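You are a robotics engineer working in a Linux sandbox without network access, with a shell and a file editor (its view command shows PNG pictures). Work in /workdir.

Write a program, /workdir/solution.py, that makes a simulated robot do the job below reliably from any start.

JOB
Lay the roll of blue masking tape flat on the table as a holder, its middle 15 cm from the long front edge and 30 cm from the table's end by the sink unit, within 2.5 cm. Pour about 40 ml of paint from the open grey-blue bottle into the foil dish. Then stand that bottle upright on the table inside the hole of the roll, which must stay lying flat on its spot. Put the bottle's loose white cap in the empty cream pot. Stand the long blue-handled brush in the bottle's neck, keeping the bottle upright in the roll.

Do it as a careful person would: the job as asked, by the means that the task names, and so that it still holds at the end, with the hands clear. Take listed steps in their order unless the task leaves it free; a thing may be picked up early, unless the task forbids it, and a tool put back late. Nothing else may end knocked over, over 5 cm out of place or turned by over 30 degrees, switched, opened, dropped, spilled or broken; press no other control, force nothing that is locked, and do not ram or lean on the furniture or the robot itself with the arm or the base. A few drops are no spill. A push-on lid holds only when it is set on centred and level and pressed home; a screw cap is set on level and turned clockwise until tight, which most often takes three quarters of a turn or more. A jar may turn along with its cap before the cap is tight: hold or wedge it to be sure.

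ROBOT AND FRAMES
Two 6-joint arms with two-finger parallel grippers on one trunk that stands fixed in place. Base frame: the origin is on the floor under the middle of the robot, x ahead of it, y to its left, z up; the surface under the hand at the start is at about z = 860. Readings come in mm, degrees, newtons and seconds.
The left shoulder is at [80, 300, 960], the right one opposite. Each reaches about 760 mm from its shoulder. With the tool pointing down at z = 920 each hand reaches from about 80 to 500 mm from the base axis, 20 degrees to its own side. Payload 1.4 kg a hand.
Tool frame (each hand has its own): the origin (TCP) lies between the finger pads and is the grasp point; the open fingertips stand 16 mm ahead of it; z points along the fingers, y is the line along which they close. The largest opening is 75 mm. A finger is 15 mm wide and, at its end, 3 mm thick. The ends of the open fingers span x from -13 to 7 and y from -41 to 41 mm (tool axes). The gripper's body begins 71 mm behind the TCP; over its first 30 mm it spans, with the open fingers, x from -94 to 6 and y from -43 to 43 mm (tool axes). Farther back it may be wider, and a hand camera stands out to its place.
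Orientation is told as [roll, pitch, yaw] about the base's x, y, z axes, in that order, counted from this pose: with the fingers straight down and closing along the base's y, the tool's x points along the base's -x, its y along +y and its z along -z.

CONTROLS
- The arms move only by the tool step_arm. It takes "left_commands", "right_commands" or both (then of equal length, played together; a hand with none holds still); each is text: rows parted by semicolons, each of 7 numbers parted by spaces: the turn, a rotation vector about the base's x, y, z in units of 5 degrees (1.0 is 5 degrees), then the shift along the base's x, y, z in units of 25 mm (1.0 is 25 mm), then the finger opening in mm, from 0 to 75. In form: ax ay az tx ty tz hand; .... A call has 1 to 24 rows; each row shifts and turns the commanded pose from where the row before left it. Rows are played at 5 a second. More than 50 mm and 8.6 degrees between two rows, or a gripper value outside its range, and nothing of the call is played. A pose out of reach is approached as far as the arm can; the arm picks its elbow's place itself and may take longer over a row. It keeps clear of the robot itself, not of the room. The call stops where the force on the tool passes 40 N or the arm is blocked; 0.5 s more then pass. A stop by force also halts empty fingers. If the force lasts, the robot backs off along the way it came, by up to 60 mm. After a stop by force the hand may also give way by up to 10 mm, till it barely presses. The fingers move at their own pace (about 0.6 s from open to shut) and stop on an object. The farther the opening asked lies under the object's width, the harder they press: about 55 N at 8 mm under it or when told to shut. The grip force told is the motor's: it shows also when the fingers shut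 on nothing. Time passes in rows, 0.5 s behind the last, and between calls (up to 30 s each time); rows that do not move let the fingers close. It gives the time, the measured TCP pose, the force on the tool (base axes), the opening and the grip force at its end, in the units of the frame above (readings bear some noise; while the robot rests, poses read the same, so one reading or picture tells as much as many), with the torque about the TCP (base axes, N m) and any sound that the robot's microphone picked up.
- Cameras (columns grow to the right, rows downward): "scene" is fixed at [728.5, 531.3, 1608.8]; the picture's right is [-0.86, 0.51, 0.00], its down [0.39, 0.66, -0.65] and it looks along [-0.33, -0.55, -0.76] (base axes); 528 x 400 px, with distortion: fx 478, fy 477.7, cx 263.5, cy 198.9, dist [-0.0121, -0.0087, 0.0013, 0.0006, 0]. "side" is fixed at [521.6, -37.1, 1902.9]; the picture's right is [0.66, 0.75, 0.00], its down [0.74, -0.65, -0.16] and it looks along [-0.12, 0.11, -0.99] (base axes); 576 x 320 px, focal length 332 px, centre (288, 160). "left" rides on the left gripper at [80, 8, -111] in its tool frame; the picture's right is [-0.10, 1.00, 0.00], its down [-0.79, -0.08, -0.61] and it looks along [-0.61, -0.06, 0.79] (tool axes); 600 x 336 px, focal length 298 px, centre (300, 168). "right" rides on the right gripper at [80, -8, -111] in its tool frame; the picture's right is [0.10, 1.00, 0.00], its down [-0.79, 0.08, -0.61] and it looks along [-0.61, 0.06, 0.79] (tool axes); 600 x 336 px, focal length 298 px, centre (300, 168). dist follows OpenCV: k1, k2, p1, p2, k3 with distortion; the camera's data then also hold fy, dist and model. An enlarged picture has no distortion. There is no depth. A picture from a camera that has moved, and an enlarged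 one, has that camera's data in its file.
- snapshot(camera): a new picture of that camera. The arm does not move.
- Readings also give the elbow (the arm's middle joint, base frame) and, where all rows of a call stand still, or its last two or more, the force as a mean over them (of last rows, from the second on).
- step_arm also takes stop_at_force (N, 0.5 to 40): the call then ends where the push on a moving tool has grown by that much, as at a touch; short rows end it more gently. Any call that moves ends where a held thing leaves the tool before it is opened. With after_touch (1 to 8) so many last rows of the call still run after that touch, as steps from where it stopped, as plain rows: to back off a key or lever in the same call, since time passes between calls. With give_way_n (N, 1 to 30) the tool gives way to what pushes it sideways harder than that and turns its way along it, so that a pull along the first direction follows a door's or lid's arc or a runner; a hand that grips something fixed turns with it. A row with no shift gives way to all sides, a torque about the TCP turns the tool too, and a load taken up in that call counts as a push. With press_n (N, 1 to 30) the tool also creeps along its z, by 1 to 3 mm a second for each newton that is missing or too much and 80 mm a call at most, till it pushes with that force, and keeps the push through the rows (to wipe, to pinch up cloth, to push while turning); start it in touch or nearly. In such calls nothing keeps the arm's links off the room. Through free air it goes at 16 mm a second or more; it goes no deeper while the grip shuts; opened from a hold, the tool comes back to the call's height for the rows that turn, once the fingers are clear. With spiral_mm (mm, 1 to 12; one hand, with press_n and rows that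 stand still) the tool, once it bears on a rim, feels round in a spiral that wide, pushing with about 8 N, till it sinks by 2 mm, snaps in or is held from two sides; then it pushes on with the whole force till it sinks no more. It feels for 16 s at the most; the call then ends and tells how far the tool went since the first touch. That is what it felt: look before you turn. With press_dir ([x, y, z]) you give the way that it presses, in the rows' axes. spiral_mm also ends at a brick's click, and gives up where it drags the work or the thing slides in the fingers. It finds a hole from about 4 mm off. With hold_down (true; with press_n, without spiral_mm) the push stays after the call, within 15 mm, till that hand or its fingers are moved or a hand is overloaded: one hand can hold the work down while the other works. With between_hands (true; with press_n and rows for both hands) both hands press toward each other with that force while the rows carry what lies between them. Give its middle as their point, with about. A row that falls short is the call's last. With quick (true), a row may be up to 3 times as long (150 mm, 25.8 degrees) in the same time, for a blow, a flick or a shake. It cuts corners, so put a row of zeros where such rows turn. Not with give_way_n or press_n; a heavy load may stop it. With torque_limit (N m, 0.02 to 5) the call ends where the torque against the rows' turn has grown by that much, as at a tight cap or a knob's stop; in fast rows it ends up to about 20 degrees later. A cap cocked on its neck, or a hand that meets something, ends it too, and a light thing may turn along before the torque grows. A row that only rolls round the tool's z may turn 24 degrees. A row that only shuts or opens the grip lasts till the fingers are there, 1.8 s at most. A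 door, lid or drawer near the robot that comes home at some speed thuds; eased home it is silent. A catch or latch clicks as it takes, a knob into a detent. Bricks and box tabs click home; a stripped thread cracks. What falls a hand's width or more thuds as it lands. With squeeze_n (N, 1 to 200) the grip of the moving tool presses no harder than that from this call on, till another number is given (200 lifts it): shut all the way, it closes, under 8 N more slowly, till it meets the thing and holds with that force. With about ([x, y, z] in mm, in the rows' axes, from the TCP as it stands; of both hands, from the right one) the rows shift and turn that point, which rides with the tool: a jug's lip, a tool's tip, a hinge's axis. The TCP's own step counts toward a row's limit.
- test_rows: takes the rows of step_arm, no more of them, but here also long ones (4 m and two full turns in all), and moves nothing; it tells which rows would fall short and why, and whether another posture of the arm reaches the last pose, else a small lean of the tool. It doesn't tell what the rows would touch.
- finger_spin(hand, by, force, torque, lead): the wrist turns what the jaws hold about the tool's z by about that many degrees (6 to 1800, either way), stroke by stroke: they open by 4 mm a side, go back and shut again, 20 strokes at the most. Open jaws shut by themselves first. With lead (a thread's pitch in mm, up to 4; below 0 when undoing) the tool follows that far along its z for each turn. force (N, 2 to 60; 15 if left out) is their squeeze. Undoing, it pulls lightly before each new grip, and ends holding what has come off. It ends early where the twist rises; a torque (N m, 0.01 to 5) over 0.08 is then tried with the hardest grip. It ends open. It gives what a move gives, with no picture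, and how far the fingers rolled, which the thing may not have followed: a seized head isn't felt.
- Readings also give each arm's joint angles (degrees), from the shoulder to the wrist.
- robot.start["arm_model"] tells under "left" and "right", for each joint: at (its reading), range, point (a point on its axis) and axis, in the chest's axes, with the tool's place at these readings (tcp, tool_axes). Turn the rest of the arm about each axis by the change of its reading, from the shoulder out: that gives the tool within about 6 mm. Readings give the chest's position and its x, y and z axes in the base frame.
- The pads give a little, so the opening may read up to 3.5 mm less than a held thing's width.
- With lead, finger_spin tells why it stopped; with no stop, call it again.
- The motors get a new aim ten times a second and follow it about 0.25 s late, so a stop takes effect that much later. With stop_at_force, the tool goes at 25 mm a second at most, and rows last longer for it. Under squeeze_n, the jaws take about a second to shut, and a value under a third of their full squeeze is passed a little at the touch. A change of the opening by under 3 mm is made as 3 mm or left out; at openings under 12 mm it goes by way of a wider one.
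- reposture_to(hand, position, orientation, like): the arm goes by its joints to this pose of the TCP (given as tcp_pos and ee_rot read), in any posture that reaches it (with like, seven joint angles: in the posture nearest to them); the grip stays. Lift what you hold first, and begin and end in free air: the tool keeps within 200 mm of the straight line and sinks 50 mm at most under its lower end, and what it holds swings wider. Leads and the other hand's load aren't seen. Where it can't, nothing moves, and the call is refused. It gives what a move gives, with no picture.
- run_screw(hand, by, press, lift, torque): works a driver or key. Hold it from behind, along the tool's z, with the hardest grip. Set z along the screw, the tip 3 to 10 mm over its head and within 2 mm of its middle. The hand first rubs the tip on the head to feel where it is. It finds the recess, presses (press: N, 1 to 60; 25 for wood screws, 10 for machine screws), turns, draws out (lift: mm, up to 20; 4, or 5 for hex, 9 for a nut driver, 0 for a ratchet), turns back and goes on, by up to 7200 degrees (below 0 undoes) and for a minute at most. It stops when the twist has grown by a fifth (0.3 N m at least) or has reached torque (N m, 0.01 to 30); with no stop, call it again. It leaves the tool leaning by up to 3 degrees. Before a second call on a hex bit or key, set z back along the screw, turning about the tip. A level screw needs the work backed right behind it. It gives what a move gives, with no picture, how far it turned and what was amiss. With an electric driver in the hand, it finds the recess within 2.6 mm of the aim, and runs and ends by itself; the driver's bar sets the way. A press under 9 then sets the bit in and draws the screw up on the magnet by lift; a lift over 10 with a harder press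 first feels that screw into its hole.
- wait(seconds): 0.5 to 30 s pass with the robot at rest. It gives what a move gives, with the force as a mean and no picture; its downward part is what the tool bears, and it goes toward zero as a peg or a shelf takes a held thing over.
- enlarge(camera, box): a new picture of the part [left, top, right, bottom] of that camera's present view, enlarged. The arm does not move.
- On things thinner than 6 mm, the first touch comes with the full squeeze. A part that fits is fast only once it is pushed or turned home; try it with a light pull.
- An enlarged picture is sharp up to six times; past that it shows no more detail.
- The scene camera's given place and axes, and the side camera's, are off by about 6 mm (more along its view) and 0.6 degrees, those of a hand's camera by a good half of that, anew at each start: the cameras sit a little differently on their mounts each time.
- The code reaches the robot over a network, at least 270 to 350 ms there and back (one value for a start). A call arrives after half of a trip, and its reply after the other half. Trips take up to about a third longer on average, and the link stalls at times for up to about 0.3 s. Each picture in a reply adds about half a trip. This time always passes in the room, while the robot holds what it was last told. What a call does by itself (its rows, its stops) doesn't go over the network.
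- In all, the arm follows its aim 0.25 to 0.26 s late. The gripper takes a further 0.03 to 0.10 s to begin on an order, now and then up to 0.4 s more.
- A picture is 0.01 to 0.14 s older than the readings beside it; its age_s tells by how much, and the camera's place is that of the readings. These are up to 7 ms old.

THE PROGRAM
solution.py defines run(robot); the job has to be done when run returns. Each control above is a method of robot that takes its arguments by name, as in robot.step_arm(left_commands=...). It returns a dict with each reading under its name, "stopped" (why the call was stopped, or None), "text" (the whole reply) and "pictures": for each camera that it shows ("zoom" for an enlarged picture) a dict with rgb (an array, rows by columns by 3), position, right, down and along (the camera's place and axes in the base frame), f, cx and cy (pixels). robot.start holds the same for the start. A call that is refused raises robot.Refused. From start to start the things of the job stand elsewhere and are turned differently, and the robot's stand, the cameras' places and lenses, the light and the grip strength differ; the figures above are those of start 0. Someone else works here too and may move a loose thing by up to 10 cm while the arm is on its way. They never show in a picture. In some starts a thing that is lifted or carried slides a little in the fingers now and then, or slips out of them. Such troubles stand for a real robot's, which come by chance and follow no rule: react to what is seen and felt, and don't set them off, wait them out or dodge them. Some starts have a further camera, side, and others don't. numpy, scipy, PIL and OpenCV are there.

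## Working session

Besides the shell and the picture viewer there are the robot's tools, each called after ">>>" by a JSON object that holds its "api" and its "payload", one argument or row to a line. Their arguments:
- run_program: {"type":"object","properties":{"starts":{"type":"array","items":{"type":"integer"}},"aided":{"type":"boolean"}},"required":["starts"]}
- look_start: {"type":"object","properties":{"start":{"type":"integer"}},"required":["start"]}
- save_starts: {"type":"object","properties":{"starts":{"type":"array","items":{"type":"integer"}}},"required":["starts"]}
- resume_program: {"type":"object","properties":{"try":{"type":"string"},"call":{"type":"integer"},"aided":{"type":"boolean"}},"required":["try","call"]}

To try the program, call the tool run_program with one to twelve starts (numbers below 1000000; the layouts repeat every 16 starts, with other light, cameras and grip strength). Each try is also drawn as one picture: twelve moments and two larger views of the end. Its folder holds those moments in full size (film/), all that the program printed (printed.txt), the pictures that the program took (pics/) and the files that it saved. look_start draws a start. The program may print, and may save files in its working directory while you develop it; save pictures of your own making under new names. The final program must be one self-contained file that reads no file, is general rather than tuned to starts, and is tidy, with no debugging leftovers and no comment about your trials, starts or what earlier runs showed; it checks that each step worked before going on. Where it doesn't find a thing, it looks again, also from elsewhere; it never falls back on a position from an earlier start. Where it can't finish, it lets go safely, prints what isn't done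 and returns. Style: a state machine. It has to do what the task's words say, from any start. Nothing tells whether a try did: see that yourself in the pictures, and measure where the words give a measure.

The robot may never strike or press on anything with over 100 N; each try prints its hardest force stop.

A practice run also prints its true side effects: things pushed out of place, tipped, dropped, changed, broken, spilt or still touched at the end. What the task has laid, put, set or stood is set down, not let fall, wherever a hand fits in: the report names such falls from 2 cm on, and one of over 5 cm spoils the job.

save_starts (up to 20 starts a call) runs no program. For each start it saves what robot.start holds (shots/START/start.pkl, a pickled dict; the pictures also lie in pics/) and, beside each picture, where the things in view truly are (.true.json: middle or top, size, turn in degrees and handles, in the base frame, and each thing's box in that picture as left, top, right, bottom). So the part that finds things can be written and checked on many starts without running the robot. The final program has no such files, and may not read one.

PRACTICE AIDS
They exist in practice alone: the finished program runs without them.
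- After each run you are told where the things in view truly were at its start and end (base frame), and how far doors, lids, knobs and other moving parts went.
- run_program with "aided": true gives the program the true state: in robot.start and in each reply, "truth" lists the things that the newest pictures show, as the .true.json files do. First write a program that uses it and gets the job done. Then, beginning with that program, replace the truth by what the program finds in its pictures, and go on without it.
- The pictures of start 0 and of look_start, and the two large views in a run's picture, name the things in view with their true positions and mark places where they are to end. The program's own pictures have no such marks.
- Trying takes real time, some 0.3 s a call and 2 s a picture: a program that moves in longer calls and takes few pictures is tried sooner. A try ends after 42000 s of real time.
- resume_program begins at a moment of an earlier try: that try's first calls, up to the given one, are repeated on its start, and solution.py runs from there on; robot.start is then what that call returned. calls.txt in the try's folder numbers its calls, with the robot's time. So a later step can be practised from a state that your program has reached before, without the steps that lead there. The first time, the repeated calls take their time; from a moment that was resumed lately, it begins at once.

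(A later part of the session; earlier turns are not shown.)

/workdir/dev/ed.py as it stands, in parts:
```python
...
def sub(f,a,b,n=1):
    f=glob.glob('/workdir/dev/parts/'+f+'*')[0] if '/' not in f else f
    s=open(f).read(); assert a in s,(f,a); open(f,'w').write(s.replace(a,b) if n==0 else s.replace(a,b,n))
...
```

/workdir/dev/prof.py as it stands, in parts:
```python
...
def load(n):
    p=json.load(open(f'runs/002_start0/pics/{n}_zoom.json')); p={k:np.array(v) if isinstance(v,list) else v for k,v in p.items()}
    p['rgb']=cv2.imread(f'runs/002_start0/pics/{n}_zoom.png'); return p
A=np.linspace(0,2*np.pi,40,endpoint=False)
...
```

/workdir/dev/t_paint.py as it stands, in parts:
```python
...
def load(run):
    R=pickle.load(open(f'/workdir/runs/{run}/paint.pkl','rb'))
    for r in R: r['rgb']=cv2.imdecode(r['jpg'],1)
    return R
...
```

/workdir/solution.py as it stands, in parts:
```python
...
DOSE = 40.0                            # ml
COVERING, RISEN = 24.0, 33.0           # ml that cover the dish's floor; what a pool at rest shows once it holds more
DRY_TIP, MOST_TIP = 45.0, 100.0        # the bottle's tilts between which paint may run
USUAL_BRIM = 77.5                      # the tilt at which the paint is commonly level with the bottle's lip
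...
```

```bash
cd /workdir; python - <<'E'
import pickle,glob
print({(tuple(round(x) for x in d['chest position']),'side' in d['pictures']) for d in (pickle.load(open(f,'rb')) for f in glob.glob('shots/*/start.pkl'))})
E
cat dev/parts/65_planner.py | sed -n 1,131p
```

```text
{((0, 0, 960), True)}
# ----------------------------------------------------------------------------------------------------
# Planning
# ----------------------------------------------------------------------------------------------------

ROOM = 20.0                            # clearance that counts as plenty
BACK_OF_TABLE = ((255, 12), (295, 100))     # from this far behind the front edge, other things stand this high
SIGHT = heading(113)[[0, 2, 1]]        # a line of sight, in the tool frame, that passes well over the fingers


@dataclass
class Options:
    """Ways to do a move: poses by way and by station along it, and how well each way is liked."""
    ways: np.ndarray
    merit: np.ndarray
    gap: float
    touching: tuple = ()               # what the fingers and their load are meant to come near
    swept: np.ndarray = None           # balls that the other arm is going to pass through


@dataclass
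class Plan:
    score: float
    index: int = None
    way: np.ndarray = None

    def __bool__(self):
        return self.way is not None


NO_PLAN = Plan(-np.inf)
best_of = partial(max, key=attrgetter("score"), default=NO_PLAN)


class Planner:
    def __init__(self, scene):
        self.scene = scene

    def other(self, arm):
        return next(other for other in self.scene.arms if other is not arm)

    def clearance(self, arm, q, gap, held, touching=(), swept=None):
        """The least distance of an arm from anything, for stacks of true joint angles."""
        scene, balls = self.scene, arm.balls(q, gap, held)
        centres, radii, exempt = balls[..., :3], balls[..., 3], 1000 * balls[..., 4]
        heights = centres[..., 2] - scene.top.height
        gaps = [heights + exempt * (scene.top in touching) - radii]
        gaps += [thing.distance(centres) + exempt * (thing in touching) - radii
                 for thing in scene.others(held and held.thing)]
        if scene.corner.known:
            depths = (centres - origin(scene.corner.pose())) @ axis_of(scene.corner.pose(), 0)
            for start, height in BACK_OF_TABLE:
                gap = np.maximum(start - depths, heights - height) - radii
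                gaps.append(np.maximum(gap, 5 + gap / 15))
        bulk = self.other(arm).bulk() if swept is None else swept
        apart = (cdist(centres.reshape(-1, 3), bulk[:, :3]) - bulk[:, 3]).min(1)
        gaps.append(apart.reshape(radii.shape) - radii - 25)
        return np.min(gaps, 0).min(-1)

    @staticmethod
    def hopes(arm, options):
        """The joint angles of each way, and its merit less what it lacks in joint travel to spare."""
        q = arm.chain.joints(options.ways)
        margins = arm.chain.margin(q).min(-1)
        strain = np.abs(q[..., 4:] - [90, 0]).sum(-1).max(-1)
        return q, np.where(margins > 2.5, options.merit - 1.5 * np.maximum(10 - margins, 0) - 0.03 * strain, -np.inf)

    def choose(self, arm, options, held=None):
        """The way of the tool with the best sum of merit, joint travel to spare and clearance."""
        q, hopes = self.hopes(arm, options)
        order, best = np.argsort(-hopes)[:np.isfinite(hopes).sum()], NO_PLAN
        for batch in np.array_split(order, len(order) // 20 + 1)[:25]:
            if not len(batch) or best.score >= hopes[batch[0]]:
                break
            rooms = self.clearance(arm, q[batch], options.gap, held, options.touching, options.swept).min(-1)
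            scores = np.where(rooms > 1, hopes[batch] - 40 * ramp(rooms, ROOM, 0) ** 2, -np.inf)
            if scores.max() > best.score:
                best = Plan(scores.max(), batch[scores.argmax()], options.ways[batch[scores.argmax()]])
        return best

    def route(self, arm, goal, gap=None):
        """The shortest of some raised and drawn-in paths of joint angles that keeps clear on its way to a pose."""
        ends = np.array([arm.true_joints(arm.aim), arm.chain.joints(goal)])
        rise, back = grid([0, 40, 90, 150, 220], [0, 60, 130, 220])
        offsets = rise[:, None, None] * Z - back[:, None, None] * heading(ends[:, 0])
        vias = arm.chain.joints(shift(offsets) @ arm.chain.tool(ends))
        firsts, lasts = (vias[(arm.chain.margin(vias[:, k]) > 2) | (rise + back == 0), k] for k in (0, 1))
        paths = np.array([[ends[0], first, last, ends[1]] for first in firsts for last in lasts])
        paths = paths[np.argsort(length(np.diff(origin(arm.chain.tool(paths)), axis=1)).sum(1))]
        gap = max(arm.gap, arm.gap if gap is None else gap)
        at_ends = self.clearance(arm, ends, gap, arm.held)
        best, best_shortfall = None, np.inf
        for path in paths[:200]:
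            counts = 2 + (np.abs(np.diff(path, axis=0)) * [3, 2, 2, 1, 1, 0.5]).max(1).astype(int) // 6
            q = np.vstack([np.linspace(a, b, count) for a, b, count in zip(path, path[1:], counts)])
            from_ends = length(origin(arm.chain.tool(q))[:, None] - origin(arm.chain.tool(ends)))
            wanted = np.minimum((at_ends - 2 + 0.15 * from_ends).min(1), 1.5 * ROOM)
            shortfall = (wanted - self.clearance(arm, q, gap, arm.held)).max()
            if shortfall < best_shortfall - 1:
                best, best_shortfall = path, shortfall
            if best_shortfall < 1:
                break
        if best_shortfall > 15:
            raise Setback(f"no clear path for the {arm.side} arm")
        return best[1:]

    def vantage(self, arm, points, things, distance, rise, shunned=(), beside=()):
        """A pose from which the camera sees some points of some things, from about a distance and an elevation.

        It looks another way than the `shunned` lines of sight, as far as it can.  It keeps clear of the other
        arm, also in the poses `beside`, and sees past it in those.
        """
        other, target = self.other(arm), points.mean(0)
        postures = np.vstack([other.true_joints(), other.chain.joints(np.reshape(beside, (-1, 4, 4)))])
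        azimuth, tilt, roll, far = grid(np.arange(-75, 76, 15), np.arange(-20, 101, 10), np.arange(-90, 91, 30),
                                        distance * np.array([1, 1.2, 1.45, 1.75, 2.1]))
        turned = tool_pose(np.zeros(3), bearing(target - arm.chain.root) + azimuth, tilt, roll)
        sights = turned[:, :3, :3] @ SIGHT
        eyes = target - far[:, None] * sights
        tools = shift(eyes) @ turned @ shift(-origin(arm.camera.offset))
        merit = -0.6 * np.abs(np.degrees(np.arcsin(-sights[:, 2])) - rise) - 30 * np.log(far / distance)
        for sight in shunned:
            merit += 0.6 * np.minimum(np.degrees(np.arccos(np.clip(sights @ sight, -1, 1))), 60)
        keep = arm.chain.margin(arm.chain.joints(tools)) > 3
        blockers = [other.bulk(q, load=other.load not in things) for q in postures[min(len(beside), 1):]]
        blockers += [thing.balls() for thing in self.scene.others(other.load, *things)]
        framed = arm.lens.frames(place(inverse(tools[keep] @ arm.camera.offset), points), border=15)
        hidden = np.any([shadowed(points, eyes[keep], balls, 4) for balls in blockers], 0)
        merit = merit[keep] + 90 * (framed & ~hidden).mean(1)
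        return self.choose(arm, Options(tools[keep, None], merit, SHUT, swept=other.bulk(postures)))
```

```bash
cd /workdir/dev; grep -c guesses parts/50_vision.py; sed -i 's/\btrials\b/guesses/g' parts/50_vision.py; python - <<'E'
from ed import *
sub('80','''COVERING, RISEN = 24.0, 33.0           # ml that cover the dish's floor; what a pool at rest shows once it holds more
''','''COVERING = 24.0                        # ml that just cover the dish's floor
RISEN = 33.0                           # ml that a pool at rest shows at least, once it has risen up the wall
''')
E
python build.py final; awk 'length>122' ../solution.py; python -c "import sol; print('ok')"; tail -5 ../solution.py; md5sum ../solution.py; cp ../solution.py ../solution_v1.py
```

```text
0
ok
        self.worker.park(*self.worker.arms)


def run(robot):
    Job(robot).run()
9098a343ca9b077e527424674b2757d4  ../solution.py
```

>>> {"api": "run_program", "payload": {
  "starts": [300,301,302,303,304,305,306,307,308,309,310,311]
}}

```text
start 300: the program ran to its end; ended at 573 s after 264 calls; force stops 0; side effects: none; picture: runs/027_start300/film.png
truly, at the start (base frame, mm): masking tape middle [454.0, 247.0, 872.0], turned -19.0 degrees; steel table top [830.0, -350.0, 860.0], turned -180.0 degrees; paint bottle middle [493.0, -113.0, 933.0], turned 165.0 degrees; foil dish middle [540.0, -265.0, 872.0], turned -2.0 degrees; paint bottle cap middle [450.0, -50.0, 868.0], turned -180.0 degrees; mixing pot middle [596.0, -129.0, 890.0], turned 168.0 degrees; art brush middle [401.0, -408.0, 865.0], turned 106.0 degrees; paint blue top [493.0, -113.0, 864.0], turned 165.0 degrees; glue stick middle [690.0, -370.0, 904.0], turned -90.0 degrees; glue stick cap middle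 [690.0, -370.0, 943.0], turned -90.0 degrees; blunt pencil middle [708.0, -272.0, 864.0], turned -91.0 degrees; blunt pencil middle [721.0, -308.0, 864.0], turned -82.0 degrees; blunt pencil middle [728.0, -241.0, 864.0], turned -97.0 degrees; rubber stamp middle [690.0, -470.0, 899.0], turned -102.0 degrees; blank card middle [712.0, -155.0, 860.0], turned -173.0 degrees; flower painting middle [705.0, 270.0, 860.0], turned -169.0 degrees
truly, at the end (base frame, mm): masking tape middle [523.0, 49.0, 872.0], turned -20.0 degrees; steel table top [830.0, -350.0, 860.0], turned -180.0 degrees; paint bottle middle [527.0, 46.0, 933.0], turned 177.0 degrees; foil dish middle [540.0, -265.0, 872.0], turned -2.0 degrees; paint bottle cap middle [600.0, -124.0, 872.0], turned 148.0 degrees; mixing pot middle [596.0, -129.0, 890.0], turned 168.0 degrees; art brush middle [523.0, 46.0, 976.0], turned -5.0 degrees; paint blue top [527.0, 46.0, 864.0], turned 177.0 degrees; glue stick cap middle [690.0, -370.0, 943.0], turned -90.0 degrees; glue stick middle [690.0, -370.0, 904.0], turned -90.0 degrees
truly, parts that move: ink pad lid turns from 0 (shut) to 115 (open) degrees: -0 at the start, -0 to -0 on the way, -0 at the end; turntable plate turns from 0 (shut) to 360 (open) degrees: 0 at the start, 0 to 0 on the way, 0 at the end
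Setback while trying to lay the tape roll on its spot: the tape has been moved
Setback while trying to lay the tape roll on its spot: stopped in row 13 (left hand): the held thing left the tool; the commanded pose is now the measured one
The dish holds about 40 ml by the bottle's tilt.
The job is done.

start 301: the program ran to its end; ended at 575 s after 257 calls; force stops 0; side effects: none; picture: runs/027_start301/film.png
truly, at the start (base frame, mm): masking tape middle [489.0, 287.0, 872.0], turned -115.0 degrees; steel table top [880.0, -300.0, 860.0], turned -180.0 degrees; paint bottle middle [527.0, -74.0, 933.0], turned -85.0 degrees; foil dish middle [537.0, -222.0, 872.0], turned 80.0 degrees; paint bottle cap middle [500.0, 0.0, 868.0], turned -180.0 degrees; mixing pot middle [643.0, -82.0, 890.0], turned -70.0 degrees; art brush middle [520.0, -403.0, 865.0], turned 139.0 degrees; paint blue top [527.0, -74.0, 864.0], turned -85.0 degrees; glue stick middle [740.0, -320.0, 904.0], turned -90.0 degrees; glue stick cap middle [740.0, -320.0, 943.0], turned -90.0 degrees; rubber stamp middle [740.0, -420.0, 899.0], turned -102.0 degrees; blunt pencil middle [758.0, -222.0, 864.0], turned -91.0 degrees; blunt pencil middle [771.0, -258.0, 864.0], turned -82.0 degrees; blunt pencil middle [778.0, -191.0, 864.0], turned -97.0 degrees; blank card middle [762.0, -105.0, 860.0], turned -173.0 degrees; wooden plaque middle [760.0, -540.0, 864.0], turned -180.0 degrees
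truly, at the end (base frame, mm): masking tape middle [573.0, 102.0, 872.0], turned -150.0 degrees; steel table top [880.0, -300.0, 860.0], turned -180.0 degrees; paint bottle middle [577.0, 102.0, 933.0], turned -76.0 degrees; foil dish middle [537.0, -222.0, 872.0], turned 80.0 degrees; paint bottle cap middle [652.0, -79.0, 872.0], turned 161.0 degrees; mixing pot middle [643.0, -82.0, 890.0], turned -70.0 degrees; art brush middle [576.0, 103.0, 976.0], turned -128.0 degrees; paint blue top [577.0, 102.0, 864.0], turned -76.0 degrees
truly, parts that move: turntable plate turns from 0 (shut) to 360 (open) degrees: 0 at the start, 0 to 0 on the way, 0 at the end; ink pad lid turns from 0 (shut) to 115 (open) degrees: -0 at the start, -0 to -0 on the way, -0 at the end
The dish holds about 40 ml by the bottle's tilt.
The job is done.

start 302: the program ran to its end; ended at 606 s after 268 calls; force stops 0; side effects: none; picture: runs/027_start302/film.png
truly, at the start (base frame, mm): masking tape middle [499.0, 252.0, 872.0], turned 170.0 degrees; steel table top [830.0, -300.0, 860.0], turned -180.0 degrees; paint bottle middle [413.0, -76.0, 933.0], turned -66.0 degrees; foil dish middle [533.0, -214.0, 872.0], turned 113.0 degrees; paint bottle cap middle [450.0, 0.0, 868.0], turned -180.0 degrees; mixing pot middle [585.0, -43.0, 890.0], turned -111.0 degrees; art brush middle [485.0, -371.0, 865.0], turned -177.0 degrees; paint blue top [413.0, -76.0, 864.0], turned -66.0 degrees; glue stick middle [690.0, -320.0, 904.0], turned -90.0 degrees; glue stick cap middle [690.0, -320.0, 943.0], turned -90.0 degrees; flower painting middle [705.0, 320.0, 860.0], turned -169.0 degrees; rubber stamp middle [690.0, -420.0, 899.0], turned -102.0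 degrees; blunt pencil middle [708.0, -222.0, 864.0], turned -91.0 degrees; blunt pencil middle [721.0, -258.0, 864.0], turned -82.0 degrees; sun painting middle [720.0, 205.0, 860.0], turned 172.0 degrees; blunt pencil middle [728.0, -191.0, 864.0], turned -97.0 degrees
truly, at the end (base frame, mm): masking tape middle [522.0, 103.0, 872.0], turned 169.0 degrees; steel table top [830.0, -300.0, 860.0], turned -180.0 degrees; paint bottle middle [522.0, 102.0, 933.0], turned -67.0 degrees; foil dish middle [533.0, -214.0, 872.0], turned 113.0 degrees; paint bottle cap middle [592.0, -37.0, 872.0], turned 172.0 degrees; mixing pot middle [585.0, -43.0, 890.0], turned -111.0 degrees; art brush middle [521.0, 102.0, 975.0], turned -125.0 degrees; paint blue top [522.0, 102.0, 864.0], turned -67.0 degrees; glue stick cap middle [690.0, -320.0, 943.0], turned -90.0 degrees; glue stick middle [690.0, -320.0, 904.0], turned -90.0 degrees
truly, parts that move: ink pad lid turns from 0 (shut) to 115 (open) degrees: -0 at the start, -0 to -0 on the way, -0 at the end; turntable plate turns from 0 (shut) to 360 (open) degrees: 0 at the start, 0 to 0 on the way, 0 at the end
The dish holds about 40 ml by the bottle's tilt.
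The job is done.

start 303: the program ran to its end; ended at 574 s after 264 calls; force stops 0; side effects: none; picture: runs/027_start303/film.png
truly, at the start (base frame, mm): masking tape middle [556.0, 311.0, 872.0], turned -162.0 degrees; paint bottle middle [403.0, -99.0, 933.0], turned 121.0 degrees; foil dish middle [520.0, -200.0, 872.0], turned -180.0 degrees; paint bottle cap middle [450.0, 0.0, 868.0], turned -180.0 degrees; mixing pot middle [562.0, -74.0, 890.0], turned -164.0 degrees; art brush middle [506.0, -365.0, 865.0], turned 140.0 degrees; paint blue top [403.0, -99.0, 864.0], turned 121.0 degrees; glue stick middle [690.0, -320.0, 904.0], turned -90.0 degrees; glue stick cap middle [690.0, -320.0, 943.0], turned -90.0 degrees; rubber stamp middle [690.0, -420.0, 899.0], turned -102.0 degrees; blunt pencil middle [708.0, -222.0, 864.0], turned -91.0 degrees; blunt pencil middle [721.0, -258.0, 864.0], turned -82.0 degrees; blunt pencil middle [728.0, -191.0, 864.0], turned -97.0 degrees; blank card middle [712.0, -105.0, 860.0], turned -173.0 degrees; flower painting middle [705.0, 320.0, 860.0], turned -169.0 degrees; blank card middle [728.0, -8.0, 860.0], turned 175.0 degrees
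truly, at the end (base frame, mm): masking tape middle [519.0, 100.0, 872.0], turned 180.0 degrees; steel table top [830.0, -300.0, 860.0], turned -180.0 degrees; paint bottle middle [522.0, 99.0, 933.0], turned 116.0 degrees; foil dish middle [520.0, -200.0, 872.0], turned 180.0 degrees; paint bottle cap middle [570.0, -70.0, 872.0], turned 171.0 degrees; mixing pot middle [562.0, -75.0, 890.0], turned -164.0 degrees; art brush middle [522.0, 97.0, 975.0], turned -144.0 degrees; paint blue top [522.0, 99.0, 864.0], turned 116.0 degrees; glue stick cap middle [690.0, -320.0, 943.0], turned -90.0 degrees; glue stick middle [690.0, -320.0, 904.0], turned -90.0 degrees; rubber stamp middle [690.0, -420.0, 899.0], turned -102.0 degrees
truly, parts that move: turntable plate turns from 0 (shut) to 360 (open) degrees: 0 at the start, 0 to 0 on the way, 0 at the end; ink pad lid turns from 0 (shut) to 115 (open) degrees: -0 at the start, -0 to -0 on the way, -0 at the end
The dish holds about 41 ml by the bottle's tilt.
The job is done.

start 304: the program ran to its end; ended at 656 s after 302 calls; force stops 0; side effects: none; picture: runs/027_start304/film.png
truly, at the start (base frame, mm): masking tape middle [429.0, 254.0, 872.0], turned -107.0 degrees; steel table top [830.0, -250.0, 860.0], turned -180.0 degrees; paint bottle middle [463.0, -26.0, 933.0], turned -78.0 degrees; foil dish middle [529.0, -161.0, 872.0], turned -64.0 degrees; paint bottle cap middle [450.0, 50.0, 868.0], turned -180.0 degrees; mixing pot middle [601.0, -13.0, 890.0], turned 173.0 degrees; art brush middle [497.0, -334.0, 865.0], turned 30.0 degrees; paint blue top [463.0, -26.0, 864.0], turned -78.0 degrees; glue stick middle [690.0, -270.0, 904.0], turned -90.0 degrees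; glue stick cap middle [690.0, -270.0, 943.0], turned -90.0 degrees; blunt pencil middle [721.0, -208.0, 864.0], turned -82.0 degrees; blunt pencil middle [708.0, -172.0, 864.0], turned -91.0 degrees; blunt pencil middle [728.0, -141.0, 864.0], turned -97.0 degrees; wooden plaque middle [710.0, -490.0, 864.0], turned -180.0 degrees; blank card middle [712.0, -55.0, 860.0], turned -173.0 degrees; flower painting middle [705.0, 370.0, 860.0], turned -169.0 degrees
truly, at the end (base frame, mm): masking tape middle [520.0, 147.0, 872.0], turned -112.0 degrees; steel table top [830.0, -250.0, 860.0], turned -180.0 degrees; paint bottle middle [524.0, 148.0, 933.0], turned -82.0 degrees; foil dish middle [529.0, -161.0, 872.0], turned -64.0 degrees; paint bottle cap middle [604.0, -15.0, 872.0], turned 174.0 degrees; mixing pot middle [597.0, -14.0, 890.0], turned 172.0 degrees; art brush middle [525.0, 150.0, 976.0], turned -110.0 degrees; paint blue top [524.0, 148.0, 864.0], turned -82.0 degrees; glue stick cap middle [690.0, -270.0, 943.0], turned -90.0 degrees; glue stick middle [690.0, -270.0, 904.0], turned -90.0 degrees; rubber stamp middle [690.0, -370.0, 899.0], turned -102.0 degrees
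truly, parts that move: ink pad lid turns from 0 (shut) to 115 (open) degrees: -0 at the start, -0 to -0 on the way, -0 at the end; turntable plate turns from 0 (shut) to 360 (open) degrees: 0 at the start, 0 to 0 on the way, 0 at the end
The dish holds about 41 ml by the bottle's tilt.
Setback while trying to stand the brush in the bottle: the brush has been moved
The job is done.

start 305: the program ran to its end; ended at 694 s after 297 calls; force stops 0; side effects: none; picture: runs/027_start305/film.png
truly, at the start (base frame, mm): masking tape middle [613.0, 251.0, 872.0], turned 76.0 degrees; steel table top [930.0, -300.0, 860.0], turned -180.0 degrees; paint bottle middle [510.0, -187.0, 933.0], turned 20.0 degrees; foil dish middle [624.0, -187.0, 872.0], turned -82.0 degrees; paint bottle cap middle [550.0, 0.0, 868.0], turned -180.0 degrees; mixing pot middle [690.0, -57.0, 890.0], turned 59.0 degrees; art brush middle [645.0, -351.0, 865.0], turned 160.0 degrees; paint blue top [510.0, -187.0, 864.0], turned 20.0 degrees; glue stick middle [790.0, -320.0, 904.0], turned -90.0 degrees; glue stick cap middle [790.0, -320.0, 943.0], turned -90.0 degrees; flower painting middle [805.0, 320.0, 860.0], turned -169.0 degrees; rubber stamp middle [790.0, -420.0, 899.0], turned -102.0 degrees; blunt pencil middle [808.0, -222.0, 864.0], turned -91.0 degrees; blunt pencil middle [821.0, -258.0, 864.0], turned -82.0 degrees; sun painting middle [820.0, 205.0, 860.0], turned 172.0 degrees; blunt pencil middle [828.0, -191.0, 864.0], turned -97.0 degrees
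truly, at the end (base frame, mm): masking tape middle [623.0, 101.0, 872.0], turned 63.0 degrees; steel table top [930.0, -300.0, 860.0], turned -180.0 degrees; paint bottle middle [626.0, 102.0, 933.0], turned 42.0 degrees; foil dish middle [624.0, -187.0, 872.0], turned -82.0 degrees; paint bottle cap middle [698.0, -53.0, 872.0], turned 160.0 degrees; mixing pot middle [690.0, -56.0, 890.0], turned 59.0 degrees; art brush middle [626.0, 104.0, 976.0], turned -58.0 degrees; paint blue top [626.0, 102.0, 864.0], turned 42.0 degrees
truly, parts that move: turntable plate turns from 0 (shut) to 360 (open) degrees: 0 at the start, 0 to 0 on the way, 0 at the end; ink pad lid turns from 0 (shut) to 115 (open) degrees: -0 at the start, -0 to -0 on the way, -0 at the end
The dish holds about 39 ml by the bottle's tilt.
The job is done.

start 306: the program ran to its end; ended at 688 s after 303 calls; force stops 0; side effects: none; picture: runs/027_start306/film.png
truly, at the start (base frame, mm): masking tape middle [521.0, 187.0, 872.0], turned 94.0 degrees; steel table top [880.0, -350.0, 860.0], turned -180.0 degrees; paint bottle middle [479.0, -113.0, 933.0], turned 8.0 degrees; foil dish middle [550.0, -253.0, 872.0], turned 72.0 degrees; paint bottle cap middle [500.0, -50.0, 868.0], turned -180.0 degrees; mixing pot middle [595.0, -106.0, 890.0], turned -159.0 degrees; art brush middle [526.0, -474.0, 865.0], turned 19.0 degrees; paint blue top [479.0, -113.0, 864.0], turned 8.0 degrees; glue stick middle [740.0, -370.0, 904.0], turned -90.0 degrees; glue stick cap middle [740.0, -370.0, 943.0], turned -90.0 degrees; blunt pencil middle [758.0, -272.0, 864.0], turned -91.0 degrees; flower painting middle [755.0, 270.0, 860.0], turned -169.0 degrees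; blunt pencil middle [771.0, -308.0, 864.0], turned -82.0 degrees; rubber stamp middle [740.0, -470.0, 899.0], turned -102.0 degrees; blunt pencil middle [778.0, -241.0, 864.0], turned -97.0 degrees; blank card middle [762.0, -155.0, 860.0], turned -173.0 degrees
truly, at the end (base frame, mm): masking tape middle [574.0, 50.0, 872.0], turned 83.0 degrees; steel table top [880.0, -350.0, 860.0], turned -180.0 degrees; paint bottle middle [577.0, 49.0, 933.0], turned 7.0 degrees; foil dish middle [550.0, -253.0, 872.0], turned 72.0 degrees; paint bottle cap middle [600.0, -104.0, 872.0], turned 170.0 degrees; mixing pot middle [594.0, -106.0, 890.0], turned -159.0 degrees; art brush middle [573.0, 46.0, 976.0], turned 49.0 degrees; paint blue top [577.0, 49.0, 864.0], turned 7.0 degrees
truly, parts that move: turntable plate turns from 0 (shut) to 360 (open) degrees: 0 at the start, 0 to 0 on the way, 0 at the end
The dish holds about 41 ml by the bottle's tilt.
The job is done.

start 307: the program ran to its end; ended at 643 s after 296 calls; force stops 0; side effects: none; picture: runs/027_start307/film.png
truly, at the start (base frame, mm): masking tape middle [496.0, 246.0, 872.0], turned 104.0 degrees; steel table top [880.0, -300.0, 860.0], turned -180.0 degrees; paint bottle middle [483.0, -60.0, 933.0], turned -177.0 degrees; foil dish middle [537.0, -220.0, 872.0], turned 9.0 degrees; paint bottle cap middle [500.0, 0.0, 868.0], turned -180.0 degrees; mixing pot middle [651.0, -57.0, 890.0], turned 75.0 degrees; art brush middle [583.0, -337.0, 865.0], turned 173.0 degrees; paint blue top [483.0, -60.0, 864.0], turned -177.0 degrees; glue stick middle [740.0, -320.0, 904.0], turned -90.0 degrees; glue stick cap middle [740.0, -320.0, 943.0], turned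 -90.0 degrees; flower painting middle [755.0, 320.0, 860.0], turned -169.0 degrees; rubber stamp middle [740.0, -420.0, 899.0], turned -102.0 degrees; blunt pencil middle [758.0, -222.0, 864.0], turned -91.0 degrees; blunt pencil middle [771.0, -258.0, 864.0], turned -82.0 degrees; sun painting middle [770.0, 205.0, 860.0], turned 172.0 degrees; blunt pencil middle [778.0, -191.0, 864.0], turned -97.0 degrees
truly, at the end (base frame, mm): masking tape middle [574.0, 101.0, 872.0], turned 85.0 degrees; steel table top [880.0, -300.0, 860.0], turned -180.0 degrees; paint bottle middle [575.0, 102.0, 933.0], turned 174.0 degrees; foil dish middle [537.0, -220.0, 872.0], turned 9.0 degrees; paint bottle cap middle [658.0, -53.0, 872.0], turned 155.0 degrees; mixing pot middle [650.0, -56.0, 890.0], turned 75.0 degrees; art brush middle [576.0, 102.0, 976.0], turned -130.0 degrees; paint blue top [575.0, 102.0, 864.0], turned 174.0 degrees
truly, parts that move: ink pad lid turns from 0 (shut) to 115 (open) degrees: -0 at the start, -0 to -0 on the way, -0 at the end; turntable plate turns from 0 (shut) to 360 (open) degrees: 0 at the start, 0 to 0 on the way, 0 at the end
The dish holds about 40 ml by the bottle's tilt.
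The job is done.

start 308: the program ran to its end; ended at 659 s after 292 calls; force stops 0; side effects: none; picture: runs/027_start308/film.png
truly, at the start (base frame, mm): masking tape middle [560.0, 224.0, 872.0], turned -5.0 degrees; steel table top [880.0, -350.0, 860.0], turned -180.0 degrees; paint bottle middle [482.0, -129.0, 933.0], turned 1.0 degrees; foil dish middle [526.0, -253.0, 872.0], turned -172.0 degrees; paint bottle cap middle [500.0, -50.0, 868.0], turned -180.0 degrees; mixing pot middle [645.0, -119.0, 890.0], turned 158.0 degrees; art brush middle [486.0, -450.0, 865.0], turned -53.0 degrees; paint blue top [482.0, -129.0, 864.0], turned 1.0 degrees; glue stick middle [740.0, -370.0, 904.0], turned -90.0 degrees; glue stick cap middle [740.0, -370.0, 943.0], turned -90.0 degrees; blunt pencil middle [758.0, -272.0, 864.0], turned -91.0 degrees; flower painting middle [755.0, 270.0, 860.0], turned -169.0 degrees; blunt pencil middle [771.0, -308.0, 864.0], turned -82.0 degrees; blunt pencil middle [778.0, -241.0, 864.0], turned -97.0 degrees; rubber stamp middle [740.0, -470.0, 899.0], turned -102.0 degrees; blank card middle [762.0, -155.0, 860.0], turned -173.0 degrees
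truly, at the end (base frame, mm): masking tape middle [576.0, 48.0, 872.0], turned -24.0 degrees; steel table top [880.0, -350.0, 860.0], turned -180.0 degrees; paint bottle middle [579.0, 47.0, 933.0], turned 11.0 degrees; foil dish middle [526.0, -253.0, 872.0], turned -172.0 degrees; paint bottle cap middle [649.0, -117.0, 872.0], turned 168.0 degrees; mixing pot middle [643.0, -118.0, 890.0], turned 158.0 degrees; art brush middle [575.0, 48.0, 976.0], turned -20.0 degrees; paint blue top [579.0, 47.0, 864.0], turned 11.0 degrees
truly, parts that move: turntable plate turns from 0 (shut) to 360 (open) degrees: 0 at the start, 0 to 0 on the way, 0 at the end
The dish holds about 41 ml by the bottle's tilt.
The job is done.

start 309: the program ran to its end; ended at 599 s after 269 calls; force stops 0; side effects: none; picture: runs/027_start309/film.png
truly, at the start (base frame, mm): masking tape middle [566.0, 180.0, 872.0], turned 101.0 degrees; steel table top [880.0, -300.0, 860.0], turned -180.0 degrees; paint bottle middle [519.0, -68.0, 933.0], turned -123.0 degrees; foil dish middle [487.0, -190.0, 872.0], turned -103.0 degrees; paint bottle cap middle [500.0, 0.0, 868.0], turned -180.0 degrees; mixing pot middle [615.0, -56.0, 890.0], turned 42.0 degrees; art brush middle [512.0, -399.0, 865.0], turned 112.0 degrees; paint blue top [519.0, -68.0, 864.0], turned -123.0 degrees; glue stick middle [740.0, -320.0, 904.0], turned -90.0 degrees; glue stick cap middle [740.0, -320.0, 943.0], turned -90.0 degrees; flower painting middle [755.0, 320.0, 860.0], turned -169.0 degrees; rubber stamp middle [740.0, -420.0, 899.0], turned -102.0 degrees; blunt pencil middle [758.0, -222.0, 864.0], turned -91.0 degrees; blunt pencil middle [771.0, -258.0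, 864.0], turned -82.0 degrees; sun painting middle [770.0, 205.0, 860.0], turned 172.0 degrees; blunt pencil middle [778.0, -191.0, 864.0], turned -97.0 degrees
truly, at the end (base frame, mm): masking tape middle [573.0, 99.0, 872.0], turned 88.0 degrees; steel table top [880.0, -300.0, 860.0], turned -180.0 degrees; paint bottle middle [574.0, 96.0, 933.0], turned -108.0 degrees; foil dish middle [487.0, -190.0, 872.0], turned -103.0 degrees; paint bottle cap middle [622.0, -50.0, 872.0], turned 171.0 degrees; mixing pot middle [615.0, -56.0, 890.0], turned 42.0 degrees; art brush middle [575.0, 96.0, 976.0], turned -125.0 degrees; paint blue top [574.0, 96.0, 864.0], turned -108.0 degrees
truly, parts that move: turntable plate turns from 0 (shut) to 360 (open) degrees: 0 at the start, 0 to 0 on the way, 0 at the end; ink pad lid turns from 0 (shut) to 115 (open) degrees: -0 at the start, -0 to -0 on the way, -0 at the end
The dish holds about 40 ml by the bottle's tilt.
The job is done.

start 310: the program ran to its end; ended at 596 s after 270 calls; force stops 0; side effects: none; picture: runs/027_start310/film.png
truly, at the start (base frame, mm): masking tape middle [584.0, 164.0, 872.0], turned 163.0 degrees; steel table top [880.0, -350.0, 860.0], turned -180.0 degrees; paint bottle middle [516.0, -145.0, 933.0], turned 18.0 degrees; foil dish middle [588.0, -272.0, 872.0], turned -89.0 degrees; paint bottle cap middle [500.0, -50.0, 868.0], turned -180.0 degrees; mixing pot middle [637.0, -80.0, 890.0], turned 12.0 degrees; art brush middle [557.0, -448.0, 865.0], turned 126.0 degrees; paint blue top [516.0, -145.0, 864.0], turned 18.0 degrees; glue stick middle [740.0, -370.0, 904.0], turned -90.0 degrees; glue stick cap middle [740.0, -370.0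, 943.0], turned -90.0 degrees; blunt pencil middle [758.0, -272.0, 864.0], turned -91.0 degrees; flower painting middle [755.0, 270.0, 860.0], turned -169.0 degrees; blunt pencil middle [771.0, -308.0, 864.0], turned -82.0 degrees; rubber stamp middle [740.0, -470.0, 899.0], turned -102.0 degrees; blunt pencil middle [778.0, -241.0, 864.0], turned -97.0 degrees; blank card middle [762.0, -155.0, 860.0], turned -173.0 degrees
truly, at the end (base frame, mm): masking tape middle [575.0, 55.0, 872.0], turned 139.0 degrees; steel table top [880.0, -350.0, 860.0], turned -180.0 degrees; paint bottle middle [578.0, 54.0, 933.0], turned 31.0 degrees; foil dish middle [588.0, -272.0, 872.0], turned -89.0 degrees; paint bottle cap middle [645.0, -79.0, 872.0], turned 164.0 degrees; mixing pot middle [637.0, -80.0, 890.0], turned 12.0 degrees; art brush middle [578.0, 53.0, 975.0], turned -137.0 degrees; paint blue top [578.0, 54.0, 864.0], turned 31.0 degrees
truly, parts that move: turntable plate turns from 0 (shut) to 360 (open) degrees: 0 at the start, 0 to 0 on the way, 0 at the end; ink pad lid turns from 0 (shut) to 115 (open) degrees: -0 at the start, -0 to -0 on the way, -0 at the end
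Setback while trying to lay the tape roll on its spot: the tape has been moved
The dish holds about 39 ml by the bottle's tilt.
The job is done.

start 311: the program ran to its end; ended at 711 s after 308 calls; force stops 0; side effects: none; picture: runs/027_start311/film.png
truly, at the start (base frame, mm): masking tape middle [516.0, 238.0, 872.0], turned -156.0 degrees; steel table top [830.0, -250.0, 860.0], turned -180.0 degrees; paint bottle middle [486.0, -36.0, 933.0], turned -140.0 degrees; foil dish middle [520.0, -150.0, 872.0], turned -180.0 degrees; paint bottle cap middle [450.0, 50.0, 868.0], turned -180.0 degrees; mixing pot middle [581.0, -23.0, 890.0], turned 14.0 degrees; art brush middle [499.0, -355.0, 865.0], turned 14.0 degrees; paint blue top [486.0, -36.0, 864.0], turned -140.0 degrees; glue stick middle [690.0, -270.0, 904.0], turned -90.0 degrees; glue stick cap middle [690.0, -270.0, 943.0], turned -90.0 degrees; rubber stamp middle [690.0, -370.0, 899.0], turned -102.0 degrees; flower painting middle [705.0, 370.0, 860.0], turned -169.0 degrees; sun painting middle [720.0, 255.0, 860.0], turned 172.0 degrees; blunt pencil middle [721.0, -208.0, 864.0], turned -82.0 degrees; blunt pencil middle [708.0, -172.0, 864.0], turned -91.0 degrees; blank card middle [705.0, 139.0, 860.0], turned -176.0 degrees
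truly, at the end (base frame, mm): masking tape middle [519.0, 146.0, 872.0], turned -159.0 degrees; steel table top [830.0, -250.0, 860.0], turned -180.0 degrees; paint bottle middle [522.0, 143.0, 933.0], turned -126.0 degrees; foil dish middle [520.0, -150.0, 872.0], turned 180.0 degrees; paint bottle cap middle [588.0, -18.0, 872.0], turned 171.0 degrees; mixing pot middle [581.0, -23.0, 890.0], turned 14.0 degrees; art brush middle [519.0, 141.0, 976.0], turned 13.0 degrees; paint blue top [522.0, 143.0, 864.0], turned -126.0 degrees; glue stick cap middle [690.0, -270.0, 943.0], turned -90.0 degrees; glue stick middle [690.0, -270.0, 904.0], turned -90.0 degrees; rubber stamp middle [690.0, -370.0, 899.0], turned -102.0 degrees
truly, parts that move: turntable plate turns from 0 (shut) to 360 (open) degrees: 0 at the start, 0 to 0 on the way, 0 at the end; ink pad lid turns from 0 (shut) to 115 (open) degrees: -0 at the start, -0 to -0 on the way, -0 at the end
Setback while trying to pour the paint into the dish: the dish is not in plain view
The dish holds about 40 ml by the bottle's tilt.
The job is done.
```

```bash
cd /workdir/dev; ls ../runs/027_start311/film | head -20; ls ../runs/027_start311/pics | grep png | tr '\n' ' ' | sed 's/_zoom.png/z/g;s/_left.png/l/g;s/_right.png/r/g'; echo; sed -n 1,3p ../runs/027_start311/calls.txt | cut -c1-200; grep -n enlarge ../runs/027_start311/calls.txt | cut -c1-90 | awk 'NR<16'
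```

```text
00_0s.png
01_28s.png
02_73s.png
03_99s.png
04_126s.png
05_163s.png
06_236s.png
07_296s.png
08_365s.png
09_455s.png
10_629s.png
11_711s.png
000l 000r 000_scene.png 000_side.png 008l 011l 015l 018l 022r 024r 029r 032r 034l 036r 038l 042l 053l 059l 072l 074l 075r 078l 081l 094z 103z 104z 108r 111z 120z 131z 132z 134r 138z 139z 141z 143z 145z 147z 149z 151z 153z 156z 158z 160z 162z 164z 166z 168z 170z 172z 175z 177z 179z 181z 183z 185z 187z 189z 192z 194z 196z 198z 200z 202z 205z 206z 212z 225z 226z 236r 241l 242r 244r 247r 257r 259r 264r 272z 276l 277r 279r 284r 292r 295r 306r 310r 314r 321r 329z 330z 335z 336z 344z 355l 
1 3.7 s step_arm
2 5.8 s step_arm
3 9.4 s step_arm
71:71 176.8 s enlarge
78:78 200.1 s enlarge
79:79 200.7 s enlarge
85:85 216.7 s enlarge
92:92 236.3 s enlarge
101:101 268.8 s enlarge
102:102 269.4 s enlarge
107:107 280.7 s enlarge
108:108 281.3 s enlarge
110:110 283.2 s enlarge
112:112 285.1 s enlarge
114:114 287.1 s enlarge
116:116 289.0 s enlarge
118:118 290.9 s enlarge
120:120 292.8 s enlarge
```

```bash
cd /workdir/dev; cat > t_end.py <<'E'
import sys,glob,cv2,numpy as np,re,os
def lab(im,t): cv2.putText(im,t,(3,14),0,.5,(0,255,255),1); return im
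rows=[]
for d in sorted(glob.glob('../runs/'+sys.argv[1]+'*')):
    end=cv2.imread(sorted(glob.glob(d+'/film/*.png'))[-1]); h,w=end.shape[:2]
    end=cv2.resize(end[int(.25*h):int(.85*h),int(.3*w):int(.9*w)],(264,200),interpolation=cv2.INTER_CUBIC)
    z=sorted(glob.glob(d+'/pics/*_zoom.png')); n=[int(os.path.basename(f)[:3]) for f in z]
    i=max(i for i in range(6,len(n)-1) if n[i]-n[i-6]<=16 and n[i]-n[i-1]==1 and n[i+1]-n[i]>2)
    dish=cv2.imread(z[i]); dish=cv2.resize(dish,(357,200),interpolation=cv2.INTER_AREA)[:,60:297]
    rows.append(np.hstack([lab(end,d[-3:]),dish]))
rows+=[rows[0]*0]*(-len(rows)%3)
cv2.imwrite('m1.png',np.vstack([np.hstack(rows[i:i+3]) for i in range(0,len(rows),3)]))
E
python t_end.py 027; python - <<'E'
import cv2,numpy as np
d='../runs/027_start311/pics/'
cv2.imwrite('m2.png',np.hstack([cv2.resize(cv2.imread(d+f'{n}_zoom.png'),(450,252),interpolation=cv2.INTER_AREA) for n in ('104','111','138')]))
E
```

```text
(no output)
```

View /workdir/dev/m1.png

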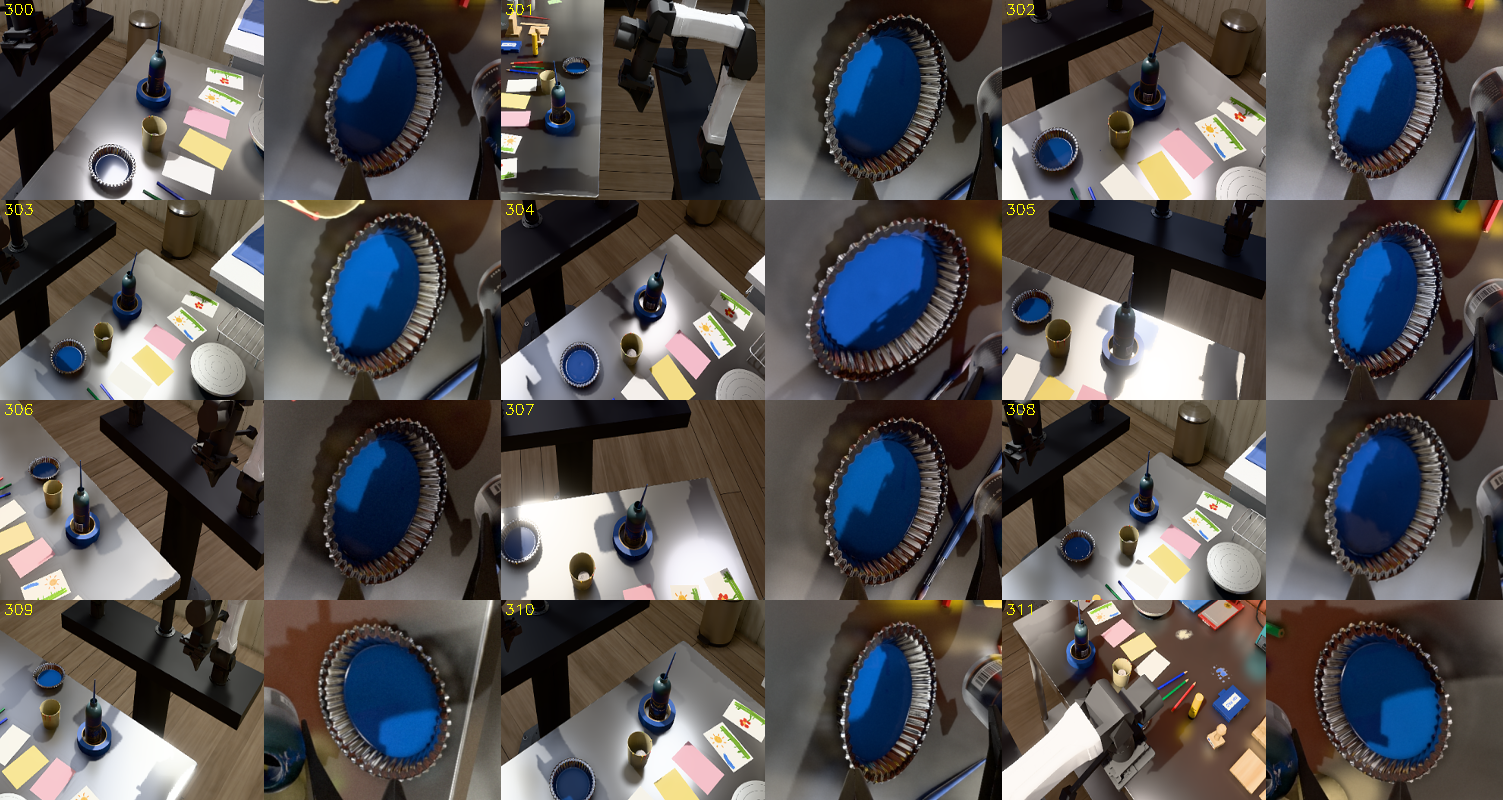

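View /workdir/dev/m2.png

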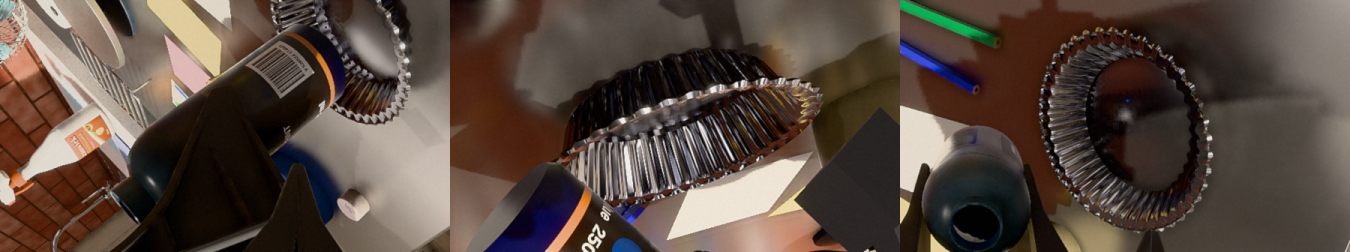

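```bash
cd /workdir/dev; cat t_plan.py; grep -h -m1 "paint t=" ../runs/02[056]*/out.txt | awk '{print $NF}' | sed 's/share=//' | sort | tr '\n' ' '; python - <<'E'
import json,numpy as np
for n in ('094','103','104','111','120','131','132','138'):
    j=json.load(open(f'../runs/027_start311/pics/{n}_zoom.json')); print(n,np.round(j['position']),np.round(j['along'],2))
E
```

```text
from dbg import *
import json
def setup(n,move={}):
    st=pickle.load(open(f'/workdir/shots/{n}/start.pkl','rb')); job=Job(Fake(st)); sc=job.scene; T={}
    for f in glob.glob(f'/workdir/shots/{n}/pics/*.true.json'):
        for t in json.load(open(f))['things']: T[t['name']]=t
    for k,v in NAMES.items():
        th=sc.things[k]; th.rest(sc.top,th.resting_pose(np.array(T[v]['centre'])+move.get(k,0),T[v]['yaw']),1)
    c=np.array(T['steel table']['top'])+[-460,700,-860]; sc.corner.attach(sc.top,shift(c),[0,0,.1,1,1,0])
    for a in job.worker.arms:
        a.q=a.aim=a.chain.joints(posture(a,*PARKED)); a.gap=0; a.way_out=[]
    return job
def rest(job,th,p): th.rest(job.scene.top,th.resting_pose(p),1)
def show(p): return f"{p.score:6.1f} {p.way[0].side[0] if p else '-'}"
def trial(job):
    w=job.worker; sc=job.scene; out=[]
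    def step(th,*uses):
        t0=time.time(); p=w.best_grip(th,*uses); s=f'{th.name} {show(p)}'
        if p.score<AWKWARD:
            poses,merits,ease=w.handy_places(th,uses); q=w.best_grip(th,lambda _,g:to_set_down(sc,th,poses,g,merits)); s+=f' [ease {ease:.1f} move {show(q)}]'
        out.append(s+f' {time.time()-t0:.0f}s')
    step(job.tape,job.on_spot); rest(job,job.tape,job.spot)
    step(job.bottle,partial(to_pour,sc),job.in_roll); rest(job,job.bottle,job.spot)
    step(job.cap,partial(into_pot,sc)); job.cap.attach(job.pot,shift(4*Z),np.zeros(6))
    step(job.brush,partial(into_bottle,sc))
    return ' | '.join(out)
if __name__=='__main__':
    for n in (map(int,sys.argv[1:]) if sys.argv[1:] else range(16)): print(n,trial(setup(n)),flush=True)
0.21 0.79 0.79 0.80 0.80 0.89 0.89 0.89 0.90 0.90 0.90 0.90 0.90 0.90 0.90 0.90 0.90 0.90 0.90 0.90 0.90 0.90 0.90 0.91 0.96 0.96 0.96 0.96 0.96 0.96 094 [ 415. -293. 1112.] [ 0.13  0.95 -0.29]
103 [ 419. -412. 1064.] [ 0.12  0.94 -0.31]
104 [ 419. -412. 1064.] [ 0.12  0.94 -0.31]
111 [ 167. -283.  999.] [ 0.95  0.29 -0.11]
120 [ 414. -419. 1116.] [ 0.14  0.94 -0.32]
131 [ 294. -280. 1077.] [ 0.62  0.63 -0.46]
132 [ 294. -280. 1077.] [ 0.62  0.63 -0.46]
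138 [ 344. -315. 1185.] [ 0.31  0.62 -0.72]
```

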